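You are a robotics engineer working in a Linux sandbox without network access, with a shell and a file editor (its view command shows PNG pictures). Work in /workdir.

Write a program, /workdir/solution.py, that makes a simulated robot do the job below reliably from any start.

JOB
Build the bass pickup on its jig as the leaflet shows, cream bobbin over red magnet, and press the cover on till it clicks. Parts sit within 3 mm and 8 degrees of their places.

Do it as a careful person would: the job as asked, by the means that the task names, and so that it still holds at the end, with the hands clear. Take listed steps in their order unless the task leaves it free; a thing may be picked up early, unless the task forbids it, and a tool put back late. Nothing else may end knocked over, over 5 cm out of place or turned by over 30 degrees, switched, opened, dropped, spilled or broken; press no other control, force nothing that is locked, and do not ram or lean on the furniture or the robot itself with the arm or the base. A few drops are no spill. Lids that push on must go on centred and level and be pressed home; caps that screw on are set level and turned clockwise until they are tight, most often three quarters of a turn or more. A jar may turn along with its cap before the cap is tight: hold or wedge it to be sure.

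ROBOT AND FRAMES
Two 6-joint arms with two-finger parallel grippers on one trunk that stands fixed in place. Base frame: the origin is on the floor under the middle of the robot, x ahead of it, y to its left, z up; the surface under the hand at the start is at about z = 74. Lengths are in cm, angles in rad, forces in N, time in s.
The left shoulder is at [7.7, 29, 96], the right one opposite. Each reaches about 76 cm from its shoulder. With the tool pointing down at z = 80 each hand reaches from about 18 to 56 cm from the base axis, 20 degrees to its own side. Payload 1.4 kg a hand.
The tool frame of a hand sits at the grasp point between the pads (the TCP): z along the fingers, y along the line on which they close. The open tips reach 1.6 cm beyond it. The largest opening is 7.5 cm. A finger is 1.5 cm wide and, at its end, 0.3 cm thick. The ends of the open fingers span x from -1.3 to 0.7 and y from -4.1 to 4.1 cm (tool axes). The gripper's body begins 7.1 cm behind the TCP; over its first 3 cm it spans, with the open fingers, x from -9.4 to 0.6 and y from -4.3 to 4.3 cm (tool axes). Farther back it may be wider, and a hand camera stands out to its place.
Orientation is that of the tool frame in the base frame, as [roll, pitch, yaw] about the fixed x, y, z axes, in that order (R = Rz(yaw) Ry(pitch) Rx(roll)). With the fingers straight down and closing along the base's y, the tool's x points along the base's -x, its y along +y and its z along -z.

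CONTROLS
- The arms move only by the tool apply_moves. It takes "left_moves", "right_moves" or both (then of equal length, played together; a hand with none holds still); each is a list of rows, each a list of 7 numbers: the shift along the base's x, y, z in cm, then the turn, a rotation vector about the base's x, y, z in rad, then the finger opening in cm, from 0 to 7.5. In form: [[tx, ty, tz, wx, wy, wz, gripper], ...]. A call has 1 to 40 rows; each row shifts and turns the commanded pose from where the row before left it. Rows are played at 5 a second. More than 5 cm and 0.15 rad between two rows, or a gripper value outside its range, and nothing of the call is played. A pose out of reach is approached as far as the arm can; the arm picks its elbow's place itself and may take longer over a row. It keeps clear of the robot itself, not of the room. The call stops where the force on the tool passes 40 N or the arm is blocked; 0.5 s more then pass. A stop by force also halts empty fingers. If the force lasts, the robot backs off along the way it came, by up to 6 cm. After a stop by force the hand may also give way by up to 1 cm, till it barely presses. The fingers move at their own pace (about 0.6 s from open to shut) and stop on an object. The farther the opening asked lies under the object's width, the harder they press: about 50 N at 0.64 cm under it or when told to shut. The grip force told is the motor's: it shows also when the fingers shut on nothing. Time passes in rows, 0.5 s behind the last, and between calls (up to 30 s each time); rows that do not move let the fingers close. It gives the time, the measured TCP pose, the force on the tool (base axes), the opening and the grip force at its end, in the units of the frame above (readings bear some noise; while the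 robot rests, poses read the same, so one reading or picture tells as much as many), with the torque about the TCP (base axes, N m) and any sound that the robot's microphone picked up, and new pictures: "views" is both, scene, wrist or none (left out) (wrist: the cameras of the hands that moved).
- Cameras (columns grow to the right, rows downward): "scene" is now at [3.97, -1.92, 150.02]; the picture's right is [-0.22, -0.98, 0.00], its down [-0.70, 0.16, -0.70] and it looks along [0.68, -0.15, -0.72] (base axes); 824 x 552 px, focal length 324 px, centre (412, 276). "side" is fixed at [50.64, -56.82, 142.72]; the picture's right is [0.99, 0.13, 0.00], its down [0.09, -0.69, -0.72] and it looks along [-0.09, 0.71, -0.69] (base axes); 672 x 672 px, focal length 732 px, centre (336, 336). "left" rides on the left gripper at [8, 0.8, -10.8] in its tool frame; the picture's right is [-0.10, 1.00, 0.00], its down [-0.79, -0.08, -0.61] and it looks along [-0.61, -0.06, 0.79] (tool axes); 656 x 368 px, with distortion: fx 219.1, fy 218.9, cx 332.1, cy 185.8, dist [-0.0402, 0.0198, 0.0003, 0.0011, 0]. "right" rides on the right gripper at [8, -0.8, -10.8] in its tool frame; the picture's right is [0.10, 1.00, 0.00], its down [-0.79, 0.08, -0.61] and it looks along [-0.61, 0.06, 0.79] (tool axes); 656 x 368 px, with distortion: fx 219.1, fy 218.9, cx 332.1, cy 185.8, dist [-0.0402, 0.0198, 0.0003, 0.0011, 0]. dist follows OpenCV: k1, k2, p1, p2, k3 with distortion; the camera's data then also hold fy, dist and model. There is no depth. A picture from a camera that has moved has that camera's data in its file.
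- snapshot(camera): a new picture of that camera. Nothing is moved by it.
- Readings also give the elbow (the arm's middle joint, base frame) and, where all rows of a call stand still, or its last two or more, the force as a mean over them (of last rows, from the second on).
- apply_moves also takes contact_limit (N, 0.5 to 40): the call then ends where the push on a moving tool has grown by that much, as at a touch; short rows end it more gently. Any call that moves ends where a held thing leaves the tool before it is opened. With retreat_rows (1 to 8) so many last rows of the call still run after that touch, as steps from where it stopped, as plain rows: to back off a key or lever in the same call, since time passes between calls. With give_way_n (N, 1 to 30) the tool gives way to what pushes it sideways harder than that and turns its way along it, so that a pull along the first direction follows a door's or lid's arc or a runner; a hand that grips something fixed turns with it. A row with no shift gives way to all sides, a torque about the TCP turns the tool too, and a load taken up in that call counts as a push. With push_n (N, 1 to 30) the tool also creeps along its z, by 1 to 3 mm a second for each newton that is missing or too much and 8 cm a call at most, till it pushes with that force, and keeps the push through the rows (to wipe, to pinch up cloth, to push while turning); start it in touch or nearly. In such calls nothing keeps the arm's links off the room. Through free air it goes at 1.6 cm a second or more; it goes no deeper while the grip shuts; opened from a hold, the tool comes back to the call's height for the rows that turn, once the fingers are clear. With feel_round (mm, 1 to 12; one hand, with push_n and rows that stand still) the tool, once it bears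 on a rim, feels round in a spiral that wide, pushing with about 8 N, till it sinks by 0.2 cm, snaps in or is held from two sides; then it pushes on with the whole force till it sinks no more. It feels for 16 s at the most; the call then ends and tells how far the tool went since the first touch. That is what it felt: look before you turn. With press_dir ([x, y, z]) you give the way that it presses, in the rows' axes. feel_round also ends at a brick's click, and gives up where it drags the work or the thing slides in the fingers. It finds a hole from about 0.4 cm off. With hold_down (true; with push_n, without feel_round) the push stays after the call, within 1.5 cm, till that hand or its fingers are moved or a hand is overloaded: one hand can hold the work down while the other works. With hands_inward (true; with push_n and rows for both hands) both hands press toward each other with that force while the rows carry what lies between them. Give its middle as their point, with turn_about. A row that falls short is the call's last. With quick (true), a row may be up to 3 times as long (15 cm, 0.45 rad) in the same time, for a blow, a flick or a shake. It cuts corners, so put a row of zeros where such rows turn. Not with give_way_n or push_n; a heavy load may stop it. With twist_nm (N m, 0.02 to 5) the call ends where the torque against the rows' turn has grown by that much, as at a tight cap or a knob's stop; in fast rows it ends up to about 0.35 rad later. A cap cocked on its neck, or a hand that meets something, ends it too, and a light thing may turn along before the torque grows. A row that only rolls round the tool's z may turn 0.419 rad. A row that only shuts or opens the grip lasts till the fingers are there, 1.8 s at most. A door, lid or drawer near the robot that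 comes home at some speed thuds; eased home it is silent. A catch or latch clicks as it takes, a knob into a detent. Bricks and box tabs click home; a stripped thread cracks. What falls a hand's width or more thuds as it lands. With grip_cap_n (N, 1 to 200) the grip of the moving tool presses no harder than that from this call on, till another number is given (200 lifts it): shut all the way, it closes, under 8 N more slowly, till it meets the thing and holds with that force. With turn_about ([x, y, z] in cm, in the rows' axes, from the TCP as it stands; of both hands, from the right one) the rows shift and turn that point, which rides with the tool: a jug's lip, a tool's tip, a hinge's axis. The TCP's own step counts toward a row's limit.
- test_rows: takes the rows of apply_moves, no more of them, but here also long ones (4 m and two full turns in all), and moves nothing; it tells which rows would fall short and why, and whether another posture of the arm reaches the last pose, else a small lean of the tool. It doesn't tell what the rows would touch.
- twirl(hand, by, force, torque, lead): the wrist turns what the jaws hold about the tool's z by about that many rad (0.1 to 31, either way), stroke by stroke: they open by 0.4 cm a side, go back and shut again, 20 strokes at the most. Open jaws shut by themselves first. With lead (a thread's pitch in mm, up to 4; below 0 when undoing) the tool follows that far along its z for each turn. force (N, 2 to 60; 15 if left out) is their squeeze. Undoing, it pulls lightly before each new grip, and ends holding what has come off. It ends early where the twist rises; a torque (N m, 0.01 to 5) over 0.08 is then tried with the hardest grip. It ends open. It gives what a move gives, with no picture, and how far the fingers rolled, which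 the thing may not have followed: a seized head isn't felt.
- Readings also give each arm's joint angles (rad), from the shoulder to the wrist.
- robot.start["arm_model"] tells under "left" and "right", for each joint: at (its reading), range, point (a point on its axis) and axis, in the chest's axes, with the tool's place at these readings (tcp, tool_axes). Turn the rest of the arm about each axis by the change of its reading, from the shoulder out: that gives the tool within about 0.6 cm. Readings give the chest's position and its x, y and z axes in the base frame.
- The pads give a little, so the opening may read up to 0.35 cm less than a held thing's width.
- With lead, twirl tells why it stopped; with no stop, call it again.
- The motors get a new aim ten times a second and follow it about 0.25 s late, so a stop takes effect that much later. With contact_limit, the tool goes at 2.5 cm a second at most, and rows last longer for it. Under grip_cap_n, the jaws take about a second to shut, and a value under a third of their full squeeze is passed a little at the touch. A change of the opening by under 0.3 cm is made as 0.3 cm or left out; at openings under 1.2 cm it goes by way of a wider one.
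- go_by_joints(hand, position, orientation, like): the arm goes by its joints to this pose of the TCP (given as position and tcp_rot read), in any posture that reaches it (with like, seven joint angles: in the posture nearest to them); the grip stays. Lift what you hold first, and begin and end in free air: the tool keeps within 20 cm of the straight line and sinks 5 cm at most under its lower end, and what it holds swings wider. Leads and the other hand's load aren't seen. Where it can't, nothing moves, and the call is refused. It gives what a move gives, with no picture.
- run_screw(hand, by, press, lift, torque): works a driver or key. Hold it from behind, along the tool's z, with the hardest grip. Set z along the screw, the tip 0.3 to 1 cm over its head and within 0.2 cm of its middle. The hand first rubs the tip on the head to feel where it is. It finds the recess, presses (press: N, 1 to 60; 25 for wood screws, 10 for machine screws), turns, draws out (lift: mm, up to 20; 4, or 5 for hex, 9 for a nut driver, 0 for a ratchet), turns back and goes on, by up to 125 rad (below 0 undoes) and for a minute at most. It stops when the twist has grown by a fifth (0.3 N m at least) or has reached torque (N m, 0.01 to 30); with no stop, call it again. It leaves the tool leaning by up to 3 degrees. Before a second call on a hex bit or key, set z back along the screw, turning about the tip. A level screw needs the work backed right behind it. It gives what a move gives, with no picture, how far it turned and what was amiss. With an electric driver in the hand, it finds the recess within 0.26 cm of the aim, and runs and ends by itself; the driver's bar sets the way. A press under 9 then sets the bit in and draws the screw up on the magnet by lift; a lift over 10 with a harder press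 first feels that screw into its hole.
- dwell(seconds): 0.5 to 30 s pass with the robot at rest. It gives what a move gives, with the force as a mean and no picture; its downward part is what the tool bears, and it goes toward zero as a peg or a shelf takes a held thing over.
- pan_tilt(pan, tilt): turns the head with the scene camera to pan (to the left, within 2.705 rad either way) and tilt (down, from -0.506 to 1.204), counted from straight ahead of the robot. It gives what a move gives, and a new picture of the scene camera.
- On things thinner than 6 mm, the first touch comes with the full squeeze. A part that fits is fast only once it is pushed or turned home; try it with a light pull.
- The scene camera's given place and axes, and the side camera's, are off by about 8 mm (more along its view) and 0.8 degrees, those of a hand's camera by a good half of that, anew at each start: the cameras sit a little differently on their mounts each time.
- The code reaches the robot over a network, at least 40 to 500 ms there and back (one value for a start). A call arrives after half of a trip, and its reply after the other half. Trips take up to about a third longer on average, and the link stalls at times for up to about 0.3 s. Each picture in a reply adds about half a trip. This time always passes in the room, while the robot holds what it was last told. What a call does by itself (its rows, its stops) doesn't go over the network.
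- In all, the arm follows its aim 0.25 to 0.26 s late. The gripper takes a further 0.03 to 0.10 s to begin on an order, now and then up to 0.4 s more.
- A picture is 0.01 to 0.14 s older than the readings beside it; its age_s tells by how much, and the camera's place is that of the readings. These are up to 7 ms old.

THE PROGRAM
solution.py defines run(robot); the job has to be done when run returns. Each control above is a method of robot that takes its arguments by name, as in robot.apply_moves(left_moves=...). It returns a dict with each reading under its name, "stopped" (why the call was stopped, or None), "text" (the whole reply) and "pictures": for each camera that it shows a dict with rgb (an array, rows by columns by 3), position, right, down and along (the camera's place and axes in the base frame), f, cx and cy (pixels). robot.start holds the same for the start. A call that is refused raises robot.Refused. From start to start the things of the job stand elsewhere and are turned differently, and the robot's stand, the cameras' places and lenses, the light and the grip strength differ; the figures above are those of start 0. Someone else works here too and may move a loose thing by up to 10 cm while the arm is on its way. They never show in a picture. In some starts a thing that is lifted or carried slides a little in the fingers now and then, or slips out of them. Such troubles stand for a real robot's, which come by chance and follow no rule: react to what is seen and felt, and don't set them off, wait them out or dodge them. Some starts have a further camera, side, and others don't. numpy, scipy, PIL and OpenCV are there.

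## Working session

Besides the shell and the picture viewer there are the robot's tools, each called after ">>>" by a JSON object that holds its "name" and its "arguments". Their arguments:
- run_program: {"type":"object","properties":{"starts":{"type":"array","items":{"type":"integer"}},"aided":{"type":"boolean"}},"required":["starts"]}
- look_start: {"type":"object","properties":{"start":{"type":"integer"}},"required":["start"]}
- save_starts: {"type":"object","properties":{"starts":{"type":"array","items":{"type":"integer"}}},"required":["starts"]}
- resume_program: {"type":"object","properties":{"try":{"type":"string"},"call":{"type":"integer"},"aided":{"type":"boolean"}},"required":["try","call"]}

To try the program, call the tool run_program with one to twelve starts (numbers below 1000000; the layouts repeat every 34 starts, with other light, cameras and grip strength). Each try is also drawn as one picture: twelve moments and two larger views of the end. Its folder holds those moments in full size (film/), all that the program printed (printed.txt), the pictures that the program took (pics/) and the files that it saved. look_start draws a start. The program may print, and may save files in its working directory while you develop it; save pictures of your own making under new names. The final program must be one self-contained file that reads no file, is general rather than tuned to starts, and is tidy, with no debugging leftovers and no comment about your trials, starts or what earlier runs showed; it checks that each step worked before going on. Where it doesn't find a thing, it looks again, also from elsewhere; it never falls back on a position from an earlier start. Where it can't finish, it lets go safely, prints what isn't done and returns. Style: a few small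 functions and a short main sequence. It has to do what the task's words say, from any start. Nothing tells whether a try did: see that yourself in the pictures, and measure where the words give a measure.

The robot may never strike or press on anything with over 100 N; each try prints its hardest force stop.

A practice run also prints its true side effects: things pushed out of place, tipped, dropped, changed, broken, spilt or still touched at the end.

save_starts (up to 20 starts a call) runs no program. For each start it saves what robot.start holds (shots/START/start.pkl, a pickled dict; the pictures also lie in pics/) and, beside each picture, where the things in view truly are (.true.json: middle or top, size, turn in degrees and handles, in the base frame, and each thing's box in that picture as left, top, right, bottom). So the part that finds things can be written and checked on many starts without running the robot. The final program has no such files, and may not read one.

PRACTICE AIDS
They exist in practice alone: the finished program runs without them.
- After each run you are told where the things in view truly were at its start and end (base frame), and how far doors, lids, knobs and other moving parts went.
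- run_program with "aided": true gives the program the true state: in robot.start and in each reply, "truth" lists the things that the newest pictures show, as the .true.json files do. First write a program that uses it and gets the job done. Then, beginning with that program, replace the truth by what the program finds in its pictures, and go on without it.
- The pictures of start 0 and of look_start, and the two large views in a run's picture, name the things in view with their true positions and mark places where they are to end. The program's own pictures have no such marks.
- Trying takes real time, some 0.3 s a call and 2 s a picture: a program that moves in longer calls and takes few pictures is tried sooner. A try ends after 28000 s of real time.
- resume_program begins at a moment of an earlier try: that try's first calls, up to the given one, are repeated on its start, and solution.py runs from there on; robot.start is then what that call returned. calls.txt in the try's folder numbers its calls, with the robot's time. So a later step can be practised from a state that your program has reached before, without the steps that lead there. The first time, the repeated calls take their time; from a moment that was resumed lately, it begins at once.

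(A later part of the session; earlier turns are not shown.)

```bash
cd /workdir && cp solution.py /tmp/solution_049.py && rm -rf /tmp/src_049 && cp -r src /tmp/src_049 && sed -n 420,900p solution.py
```

```text
                clues.append((slopes, *edge_peaks(shot[0], pixels, normals, radius, hue)))
        if not clues:
            return Fit(0.0, 0, start, cov)
        step, result, match = align(*map(np.vstack, zip(*clues)), prior, -x, starts, widths)
        x = x + step
    return Fit(match.mean(), len(match), nudge(start, x), result)


def visible(thing, T, hulls):
    """The edges of a thing, at pose T before the camera, that the hulls do not hide."""
    edges = silhouette(thing.edges, T) if thing.name in HUES else thing.edges
    return edges[~np.any([hidden(apply(T, edges[:, :3]), hull) for hull in hulls], 0)]


def measure(thing, sights, *options):
    """Find the thing's pose. An option is a pose, its covariance, and by how much its match must beat the others'."""
    fits = [fit([(view, visible(thing, frame @ T, hulls), frame.__matmul__) for view, frame, hulls in sights],
                T, cov, hue=HUES.get(thing.name)) for T, cov, _ in options]
    most, power = max(found.seen for found in fits) + 1, 0.2 if thing.kind == "pole" else 0.5
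    scores = [found.match * (found.seen / most) ** power - option[2] for found, option in zip(fits, options)]
    best = fits[np.argmax(scores)]
    thing.match, shows = best.match, best.match > FAINT.get(thing.kind, 0.33)
    if shows:
        thing.pose = best.pose
    return shows


# -------------------------------------------------------------------- arms

JOINTS = [0, 1, 3, 4, 5, 6]
FRICTION = np.array([4.5, 18, 16, 16, 8, 8]) * 1e-3  # how far each joint trails its command
BACKLASH = np.array([2.5, 1.6, 1.2, 2.0, 4.5, 2.0]) * 1e-3
USUAL_SAG = np.array([0, -2, -16, 7, 0, 0]) * 1e-3  # how far the commands must lead to bear the arm's weight
MOST_SAG = np.array([8, 35, 50, 50, 15, 8]) * 1e-3
EASY = np.array([0.1, 0.1, 0.5, 0.22, 0.1, 0.1])  # how far the joints had best keep from their limits
BENT = 0.4  # the least angle of the elbow, as a stretched arm can't be steered
STIFFNESS = np.array([80, 80, 80, 10, 10, 10.0])  # N m per rad
CORNER = np.array([0.55, 0, 1.63])  # the fingertips' corner on the camera's side
TIPS = np.array([CORNER, CORNER * (-1, 1, 1)])


class Mishap(Exception):
    """A step did not go as planned."""


def attitude(yaw, lean):
    """Fingers down, the camera behind them as seen along yaw, the tips leant away from it."""
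    return spin(2, yaw) @ spin(1, 180 - lean)


class Hand:
    """An arm whose pose is the true one, as far as its camera has shown the readings' errors."""

    def __init__(self, robot, side):
        self.robot, self.side, self.sign = robot, side, 1 if side == "left" else -1
        model, chest = robot.start["arm_model"][side], np.array(robot.start["chest position"])
        self.q = self.zero = np.array(model["at"])[JOINTS]
        self.ends = (np.array(model["range"])[JOINTS] + (0.02, -0.02)).T
        self.ends[0, 2] = BENT
        self.limits = self.ends + np.outer((1, -1), [0.08, 0.08, 0.11, 0.05, 0.08, 0.03])
        self.points, self.axes = np.array(model["point"])[JOINTS] + chest, unit(np.array(model["axis"])[JOINTS])
        self.tool = pose(model["tcp"] + chest, Rotation.from_matrix(np.array(model["tool_axes"]).T).as_matrix())
        self.bias = np.zeros(9)  # six joint offsets and a shift of the base
        self.bias_cov = np.diag([0.025, 0.006, 0.008, 0.035, 0.03, 0.04, 1.5, 1.3, 0.3]) ** 2
        self.sag, self.way, self.grip, self.clicked = USUAL_SAG, np.zeros(6), 7.5, False
        self.barred = []  # joint angles that the robot would not go to
        self.read(robot.start)
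        self.command = self.q
        self.eye = inv(self.reading) @ self.view.pose

    def chain(self, q):
        """The tool's pose at these joint angles, and its Jacobian."""
        T, points, axes = np.eye(4), [], []
        for point, axis, angle in zip(self.points, self.axes, q - self.zero):
            points.append(apply(T, point))
            axes.append(T[:3, :3] @ axis)
            turn = cv2.Rodrigues(axis * angle)[0]
            T = T @ pose(point - turn @ point, turn)
        T = T @ self.tool
        return T, np.c_[np.cross(axes, T[:3, 3] - points), axes].T

    def solve(self, target, q, limits=(-9, 9)):
        """Joint angles as near to the target as the limits allow, and the miss that is left."""
        scale = np.array([1, 1, 1, 12, 12, 12])
        for _ in range(25):
            T, J = self.chain(q)
            miss, J = gap(T, target) * scale, J * scale[:, None]
            if norm(miss) < 1e-3:
                break
            pull = J.T @ miss
            J = J * ~((q <= limits[0]) & (pull < 0) | (q >= limits[1]) & (pull > 0))
            step = np.linalg.solve(J.T @ J + np.eye(6), J.T @ miss)
            q = np.clip(q + step / max(1, abs(step).max() / 0.4), *limits)
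        return q, norm(miss)

    def joints(self, target, q=None):
        """The joint readings at which the tool truly is at the target, and the miss."""
        q = np.array([0, 0.9, 1.1, 0.8, 1.57, 0]) if q is None else q
        q, miss = self.solve(pose(-self.bias[6:]) @ target, q + self.bias[:6], self.limits + self.bias[:6])
        return q - self.bias[:6], miss

    def effort(self, target):
        """How awkward the pose is: nought with all joints far from their limits, infinite out of reach."""
        q, miss = self.joints(target)
        if miss > 0.03 or self.joints(raised(target, 2.5), q)[1] > 0.3:
            return np.inf
        slack = np.minimum(q - self.limits[0], self.limits[1] - q)
        return 12 * (np.maximum(1 - slack / EASY, 0) ** 2).sum() + 3 * sum(norm(q - bar) < 0.25 for bar in self.barred)

    def at(self, q):
        return pose(self.bias[6:]) @ self.chain(q + self.bias[:6])[0]

    def sees(self, thing):
        """From the frame in which the thing's pose is given to the camera's."""
        return inv(self.eye if thing.holder is self else self.pose @ self.eye)

    def bulk(self):
        return np.vstack([HAND_BULK, apply(self.eye, CAMERA_BULK)])

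    def hulls(self):
        return [apply(inv(self.eye), hull) for hull in finger_hulls(self.opening) + [GRIPPER_BODY]]

    def read(self, reply):
        self.reply, self.opening = reply, reply[self.side + "_opening"]
        sounds = [text for text in reply["text"].split("\n") if text.startswith("heard")]
        self.clicked |= any("snap" in sound or "click" in sound for sound in sounds)
        shots = reply.get("pictures") or {}
        self.view = View(shots[self.side]) if self.side in shots else None
        turn = Rotation.from_euler("xyz", reply[self.side + "_tcp_rot"]).as_matrix()
        self.reading = pose(reply[self.side + "_position"], turn)
        self.q = self.solve(self.reading, np.array(reply[self.side + "_joint angles"])[JOINTS])[0]
        self.predict()

    def predict(self):
        T, J = self.chain(self.q + self.bias[:6])
        self.pose, self.slopes = pose(self.bias[6:]) @ T, np.c_[J, np.eye(6)[:, :3]]
        self.cov = self.slopes @ self.bias_cov @ self.slopes.T

    def loosen(self, factor):
        self.bias_cov = self.bias_cov + np.diag(factor * np.r_[BACKLASH, 0.03, 0.03, 0.03]) ** 2
        self.predict()

    def learn(self, seen, cov):
        """Take in a measured pose of the tool."""
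        gain = self.bias_cov @ self.slopes.T @ inv(self.cov)
        self.bias_cov = self.bias_cov - gain @ (self.cov - cov) @ gain.T
        for _ in range(2):
            self.bias = self.bias + gain @ gap(self.pose, seen)
            self.predict()

    def play(self, path, grip=None, look=False, **options):
        """Command these joint angles, one set a row."""
        self.grip = self.grip if grip is None else float(np.clip(grip, 0, 7.5))
        rows, before, path = [], self.chain(self.command)[0], np.clip(path, *self.ends)
        for q in path:
            after = self.chain(q)[0]
            step = gap(before, after)
            count = int(max(norm(step[:3]) / 4.8, norm(step[3:]) / 0.145)) + 1
            rows += [[*map(float, step / count), self.grip]] * count
            before = after
        while rows:
            batch, rows = rows[:40], rows[40:]
            if look and not rows:
                options["views"] = "wrist"
            try:
                self.read(self.robot.apply_moves(**{self.side + "_moves": batch}, **options))
            except self.robot.Refused as refusal:
                raise Mishap(refusal) from None
            if self.reply["stopped"] or "out of reach" in self.reply["text"]:
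                self.barred += [] if self.reply["stopped"] else [path[-1]]
                self.command = self.q
                raise Mishap(self.reply["stopped"] or "out of reach")
        self.command = path[-1]

    def hold(self, rows=1, **options):
        self.play([self.command] * rows, **options)

    def restate(self):
        """In free air, give the robot the commanded pose afresh, since the rows' small errors add up."""
        command = self.q + USUAL_SAG
        T = self.chain(command)[0]
        with suppress(self.robot.Refused):
            self.read(self.robot.go_by_joints(hand=self.side, position=T[:3, 3].tolist(),
                                              orientation=Rotation.from_matrix(T[:3, :3]).as_euler("xyz").tolist(),
                                              like=self.reply[self.side + "_joint angles"]))
            self.command, self.sag = command, USUAL_SAG

    def route(self, corners):
        """Rows of joint angles through these ones."""
        path = []
        for q, goal in zip(corners, corners[1:]):
            step = gap(self.at(q), self.at(goal))
            count = int(max(norm(step[:3]) / 3, norm(step[3:]) / 0.13, abs(goal - q).max() / 0.15)) + 1
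            path += list(np.linspace(q, goal, count + 1)[1:])

    def rise(self, height, **options):
        """Straight up from where the tool is, all joints starting together."""
        back = self.joints(raised(self.pose, height), self.q)[0] - self.q
        start = self.q + self.sag + np.clip(back / abs(back).max() * 5, -1, 1) * FRICTION
        self.play([start + back * k for k in (0, 0.08, 0.2, 0.4, 0.7, 1, 1)], **options)

    def outward(self):
        """The level direction from the shoulder to the tool."""
        return unit(self.pose[:2, 3] - self.points[1, :2])

    def strain(self, force, slant=0.0):
        """How far the joint commands must lead to push down with this force, and outward with a share of it."""
        return force * np.r_[slant * self.outward(), -1] @ self.chain(self.q)[1][:3] / 100 / STIFFNESS

    def lead(self):
        """How far the commanded place is ahead of the tool."""
        return norm(gap(self.reading, self.chain(self.command)[0])[:3])

    def settle(self, target, lift=1.2, **options):
        """Come down onto the target in free air, always the same way, so that the joints' friction repeats."""
        q = self.joints(target, self.q)[0]
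        back = self.joints(raised(target, lift), q)[0] - q
        self.way = np.where((back < 0) & np.isin(range(6), (1, 2, 3)), -1, 1)
        aim, back = q + self.sag - self.way * FRICTION, back + 0.008 * self.way
        descent = [aim + back * 0.6 ** k for k in range(7)]
        self.play([aim + back + 2 * self.way * FRICTION] * 3 + descent + [aim] * 2, **options)
        self.sag = np.clip(self.sag + 0.8 * np.clip(q - self.q, -0.03, 0.03), -MOST_SAG, MOST_SAG)

    def ease(self, target, within, **options):
        """Settle on the target again and again, till the tool is about that near to it."""
        for tolerance in within * np.array([1, 1, 1.2, 1.5, 2, 3]):
            self.settle(target, **options)
            if norm(gap(target, self.pose)[:3] * (0.6, 0.6, 1)) < tolerance:
                return
        raise Mishap("the hand does not get where it should")

    def sink(self, depth, force, **options):
        """After settling, go on straight down by that much, and then push with that force."""
        down = self.joints(raised(self.pose, -depth), self.q)[0] - self.q
        path = [self.command + down * k for k in np.linspace(0, 1, 3 + int(3 * abs(depth)))[1:]]
        self.play(path + [path[-1] + self.strain(force) * k for k in (0, 0.3, 0.6, 1, 1)], **options)

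    def relax(self):
        """After sinking, stop pushing but stay there."""
        self.play(np.linspace(self.command, self.q + self.sag - self.way * FRICTION, 4)[1:])


# ------------------------------------------------------------------- bench

AHEAD = np.array([46, 3, TABLE])
DECK = block(40, 80, 60, 92.5, x=-1.5)  # the robot's own, from which it keeps the hands
PARKED = np.radians([-10, -13, 107, 79, 90, -9])  # the joint angles that put a hand high up at the robot's side
# Where the right hand stands to see all round the jig: its place from the jig, its yaw and its lean.
SURVEY = [(-2, -12, 8, 90, 33), (-6, -8, 13, 30, 18), (-9, -4, 11, -30, 18)]


def distance(points, T, corners):
    """How far the nearest point stays outside the box with these corners at pose T."""
    local = apply(inv(T), points)
    return np.maximum(corners.min(0) - local, local - corners.max(0)).max(1).min()


def in_line(camera, T, height):
    """The pose at that height which the camera sees in the same direction as T."""
    return pose((T[:3, 3] - camera) * (height - T[2, 3]) / (T[2, 3] - camera[2])) @ T


def upright(part, T):
    """The roll that brings the z of a part at pose T nearest to up, and its size in the rolled axes."""
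    rolls = [spin(0, angle) for angle in (0, 90, 180, 270)] + [spin(1, 90), spin(1, -90)]
    roll = max(rolls, key=lambda turn: (T @ turn)[2, 2])
    return roll, abs(roll[:3, :3].T @ part.size)


def is_dark(hand, cover):
    """Whether the hand sees the cover's colour all over its top, since the bare pickup has much the same edges."""
    top = list(product(1.95 * np.arange(-2, 3), (-1.8, -1.1, 0, 1.1, 1.8), [cover.size[2] / 2]))
    pixels = hand.view.project(apply(hand.sees(cover) @ cover.pose, top))
    return (likeness(hand.view.tints(pixels[None]), "cover") > 0.1).mean() > 0.7


def find_amplifier(view):
    """The boxes that stand for the amplifier, placed by its red chassis; none if that isn't in view."""
    grid, alike = colour_map(view, view.pose, "amplifier", AHEAD + 5 * UP, 45)
    red = cv2.morphologyEx(np.uint8((alike > 0.6) & (grid[..., 0] < 66)), cv2.MORPH_OPEN, np.ones((4, 4)))
    _, blobs, stats, _ = cv2.connectedComponentsWithStats(red)
    if len(stats) < 2 or stats[1:, 4].max() * CELL ** 2 <= 20:
        return []
    chassis = grid[blobs == 1 + stats[1:, 4].argmax()]
    end = chassis[abs(chassis[:, 1]).argmin(), 1]
    return [(pose((chassis[:, 0].max(), end + np.copysign(16, end), TABLE)), box) for box in BOXES["amplifier"]]


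class Bench:
    """What is known of the things on the bench."""

    def __init__(self, robot):
        self.robot = robot
        self.hands = Hand(robot, "left"), Hand(robot, "right")
        self.jig, self.tray, self.rest = (Thing(name, name) for name in ("jig", "tray", "rest"))
        self.parts, self.obstacles, self.surveyed = [], [], None
        plate = self.add("plate", "plate", self.jig, 0, 0, 1.125)
        self.add("red", "magnet", plate, 0, 1.1, 0.425)
        self.add("blue", "magnet", plate, 0, -1.1, 0.425)
        cream = self.add("cream", "bobbin", plate, 0, 1.1, 1.325)
        black = self.add("black", "bobbin", plate, 0, -1.1, 1.325)
        self.poles = [self.add("pole", "pole", bobbin, x, 0, 0.3, -65)
                      for bobbin, x in product((black, cream), POLE_X[::-1])]
        self.cover = self.add("cover", "cover", plate, 0, 0, 1.175)
        self.things = [self.jig, self.tray, self.rest] + self.parts
        self.jig.fixed = True

    def add(self, name, kind, base, x, y, z, yaw=0):
        part = Thing(name, kind)
        part.base, part.offset = base, level(x, y, z, yaw)
        self.parts.append(part)
        return part

    def room(self, points, *without):
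        """How far these points stay from the table and all that stands on it."""
        boxes = [(t.pose, box) for t in self.things if not t.holder and t not in without for box in t.boxes]
        boxes += self.obstacles + [(pose(), DECK)]
        return min(points[:, 2].min() - TABLE, *(distance(points, *box) for box in boxes))

    def effort(self, hand, tool, part=None, room=0.8):
        """How awkward the pose is for the hand; infinite unless it keeps that room from all but the part."""
        return hand.effort(tool) if self.room(apply(tool, hand.bulk()), part) > room else np.inf

    def travel(self, hand, target, **options):
        """Go to the target by the lowest way that is clear."""
        start, (goal, miss) = hand.command - hand.sag, hand.joints(target)
        if miss > 1.5:
            raise Mishap("the place is out of reach")
        loads = [apply(t.pose, frame_points(*t.size)) for t in self.parts if t.holder is hand]
        points = np.vstack([hand.bulk(), finger_points(hand.opening), *loads])
        ways, low = [], min(hand.pose[2, 3], target[2, 3])
        for height in low + np.array([0, 1.5, 3, 5, 8, 12, 17, 22]):
            tops = [hand.joints(raised(hand.at(q), max(height - hand.at(q)[2, 3], 0)), q)[0] for q in (start, goal)]
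            clear = min(self.room(apply(hand.at(q), points)) for q in np.linspace(*tops, 30))
            ways.append((clear, hand.route([start, *tops] + [goal] * 4)))
            if clear > min(1.2 + 0.06 * norm(gap(hand.pose, target)[:3]), 3):
                break
        hand.play(max(ways, key=lambda way: way[0])[1] + hand.sag, **options)

    def park(self, *hands):
        """Out of the head camera's way, and high over everything."""
        for hand in hands:
            rest = hand.at(PARKED)
            if norm(hand.pose[:3, 3] - rest[:3, 3]) > 4:
                self.travel(hand, rest)
                hand.restate()

    def call(self, hand):
        """Make way for this hand."""
        self.park(*(other for other in self.hands if other is not hand))

    def overview(self, pan=0.0, tilt=1.0):
        self.park(*self.hands)
        return View(self.robot.pan_tilt(pan=pan, tilt=tilt)["pictures"]["scene"])

    def find_fixtures(self, view):
        """The jig with its red side, the tray with its poles, and the amplifier."""
        hulls = []
        for thing in self.jig, self.tray:
            thing.pose, thing.match = find(view, view.pose, thing, AHEAD + thing.size[2] / 2 * UP, 28, hulls)
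            hulls.append(apply(inv(view.pose) @ thing.pose, 1.15 * thing.hull))
        labels = [(x, y, 1) for y in (3.7, -3.7) for x in np.linspace(-1.5, 1.5, 9)]
        pixels = view.project(apply(inv(view.pose) @ self.jig.pose, labels))
        redness = view.tints(pixels.reshape(2, -1, 2))[..., 1].mean(1)
        self.jig.pose = self.jig.pose @ spin(2, 180 * (redness[1] > redness[0]))
        sockets = apply(self.tray.pose, list(product((5.4, 1.8, -1.8, -5.4), (1.9, -1.9), [0.925])))
        for pole, socket in zip(self.poles, sorted(sockets, key=lambda p: 2 * p[0] + p[1])):
            pole.pose = level(*socket, heading(self.jig.pose @ pole.offset))
        self.obstacles = find_amplifier(view)

    def find_parts(self, view):
        boxes = [(t.pose, 1.1 * t.hull) for t in self.things if t.fixed and t.kind not in ("jig", "plate")]
        hulls = [apply(inv(view.pose) @ T, box) for T, box in boxes + self.obstacles]
        for part in self.parts:
            if not part.fixed and part.kind != "pole":
                rise = dict(plate=1.2, magnet=0.3).get(part.kind, 0) + part.size[2] / 2
                part.pose, part.match = find(view, view.pose, part, AHEAD + rise * UP, 28, hulls)

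    def find_rests(self, view):
        """The stand under the plate, and the magnets' rest beside it; if that doesn't show, they lie across it."""
        plate, red, blue = self.parts[:3]
        self.obstacles += [(plate.pose, box) for box in BOXES["stand"]]
        hulls = [apply(inv(view.pose) @ thing.pose, 1.15 * thing.hull) for thing in (self.jig, plate)]
        self.rest.pose, score = find(view, view.pose, self.rest, np.r_[plate.pose[:2, 3], TABLE + 0.15], 13, hulls)
        if score < 0.12:
            self.rest.pose = level(*(red.pose + blue.pose)[:2, 3] / 2, TABLE + 0.15, heading(plate.pose))

    def hulls(self, hand, without):
        """The hulls of the hand and of all things but one, in the hand camera's frame."""
        others = [self.jig, self.tray] if without.kind == "cover" else [t for t in self.things if t is not without]
        hulls = [apply(hand.sees(t) @ t.pose, t.hull) for t in others if t.holder in (None, hand)]
        if without.name == "blue" and without.holder:  # it can't be told from the blue tray behind it
            hulls.append(0.1 * apply(hand.sees(self.tray) @ self.tray.pose, self.tray.hull * (1.1, 1.2, 1.5)))
        return hand.hulls() + hulls

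    def landmarks(self, hand, things):
        """The hand's newest picture as a shot of those of the things that stand fast."""
        edges = [carried(t.pose, visible(t, hand.sees(t) @ t.pose, self.hulls(hand, t)))
                 for t in things if t.fixed and t.kind != "magnet"]
        return hand.view, np.vstack(edges), lambda T: inv(T @ hand.eye)

    def orient(self, hand):
        """Correct the hand's pose by the landmarks. False if the picture doesn't show them."""
        usual = hand.bias_cov
        for things, slack, enough in ((self.things, 1, 25), ((self.jig, self.tray), 5, 60)):
            hand.loosen(slack)
            found = fit([self.landmarks(hand, things)], hand.pose, hand.cov)
            hand.view.oriented = found.match > 0.45 and found.seen >= enough
            if hand.view.oriented:
                hand.learn(found.pose, found.cov)
                return True
        hand.bias_cov = usual
        hand.loosen(1)
        return False

    def orient_roughly(self, hand):
        """The same for a hand that may be some centimetres from where it is read."""
        shot, cov = self.landmarks(hand, self.things), doubt(0.6, 0.6, 0.8, 3, 3, 3)
        fits = [fit([shot], pose((x, y, 0)) @ hand.pose, cov) for x, y in product(np.linspace(-4.5, 4.5, 7), repeat=2)]
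        best = max(fits, key=lambda found: found.match * found.seen)
        if best.match > 0.6:
            hand.learn(best.pose, 9 * best.cov)
        return best.match > 0.6

    def sight(self, hand, thing):
        """The hand's view, the way from the thing's frame of reference to the camera's, and what may hide the thing."""
        if hand.view is None:
            hand.hold(look=True)
        if hand.view.oriented is None:
            self.orient(hand)
        return hand.view, hand.sees(thing), self.hulls(hand, thing)

    def look(self, hand, thing, cov):
        """Measure the thing in the hand's picture, about where it is taken to be."""
        sights, wide = [self.sight(hand, thing)], cov + doubt(0.4, 0.4, 0.1, 1, 1, 1)
        return (measure(thing, sights, (thing.pose, cov if hand.view.oriented else wide, 0))
                or thing.kind != "pole" and measure(thing, sights, (thing.pose, 3 * wide, 0)))

    def search(self, hand, thing, reach):
        """The thing's level pose by its colour in the hand's newest picture, or None."""
        camera = hand.pose @ hand.eye
        guess, score = find(hand.view, camera, thing, thing.pose[:3, 3], reach, hand.hulls())
        return guess @ spin(2, 180 * (guess[:3, 0] @ thing.pose[:3, 0] < 0)) if score > 0.25 else None

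    def viewpoint(self, hand, thing, aside=0):
        """The cost and the pose of the hand's best view of the thing from above, or from that far aside."""
        away = thing.pose[:3, 3] - hand.points[1]
        above = level(*thing.pose[:3, 3], np.degrees(np.arctan2(away[1], away[0])))
        best = (np.inf, None)
        for back, turn in product(range(12), (0, 25, -25, 50, -50, 75, -75)):
            cost = 0.5 * back + abs(turn) / 30
            if cost < best[0]:
                place = pose((-back, -aside * hand.sign, 8 + back / 2))
                tool = above @ spin(2, turn) @ place @ attitude(0, 12 + 2 * back)
                best = min(best, (cost + self.effort(hand, tool, room=2), tool), key=first)
        return best

    def look_from(self, hand, tool, thing):
        self.travel(hand, tool, grip=7.5)
        return self.sight(hand, thing)

    def near_sights(self, hand, part):
        """Call the hand; one that has just let go of the part has a close sight of it."""
        self.call(hand)
        near = part.taken and part.kind != "cover" and norm(hand.pose[:3, 3] - part.pose[:3, 3]) < 6
        return [self.sight(hand, part)] if near else []

    def is_free(self, part, T):
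        """Whether the part could be at this pose, without sticking in the jig or the cover."""
        foot = T[None, :3, 3] - (part.size[2] / 2 - 0.3) * UP
        return all(distance(foot, solid.pose, solid.hull) > 0 for solid in (self.jig, self.cover) if solid is not part)

    def guesses(self, part, camera):
        """Options for measuring a part that the camera sees in this direction: at any height, aslant, or seated."""
        seat = part.seats()[0]
        floors = [TABLE, TABLE + 1, TABLE + 2, seat[2, 3] + 0.2 - part.size[2] / 2]
        rolls = dict(magnet=(0, 90), bobbin=(0, 25, -25)).get(part.kind, [0])
        lies = [in_line(camera, part.pose, floor + part.size[2] / 2 + abs(roll) / 300) @ spin(0, roll)
                for floor, roll in product(floors, rolls)]
        options = [(T, doubt(0.4, 0.4, 0.3, 7, 7, 4), 0.05 * (5 < tilt(T) < 45)) for T in lies]
```

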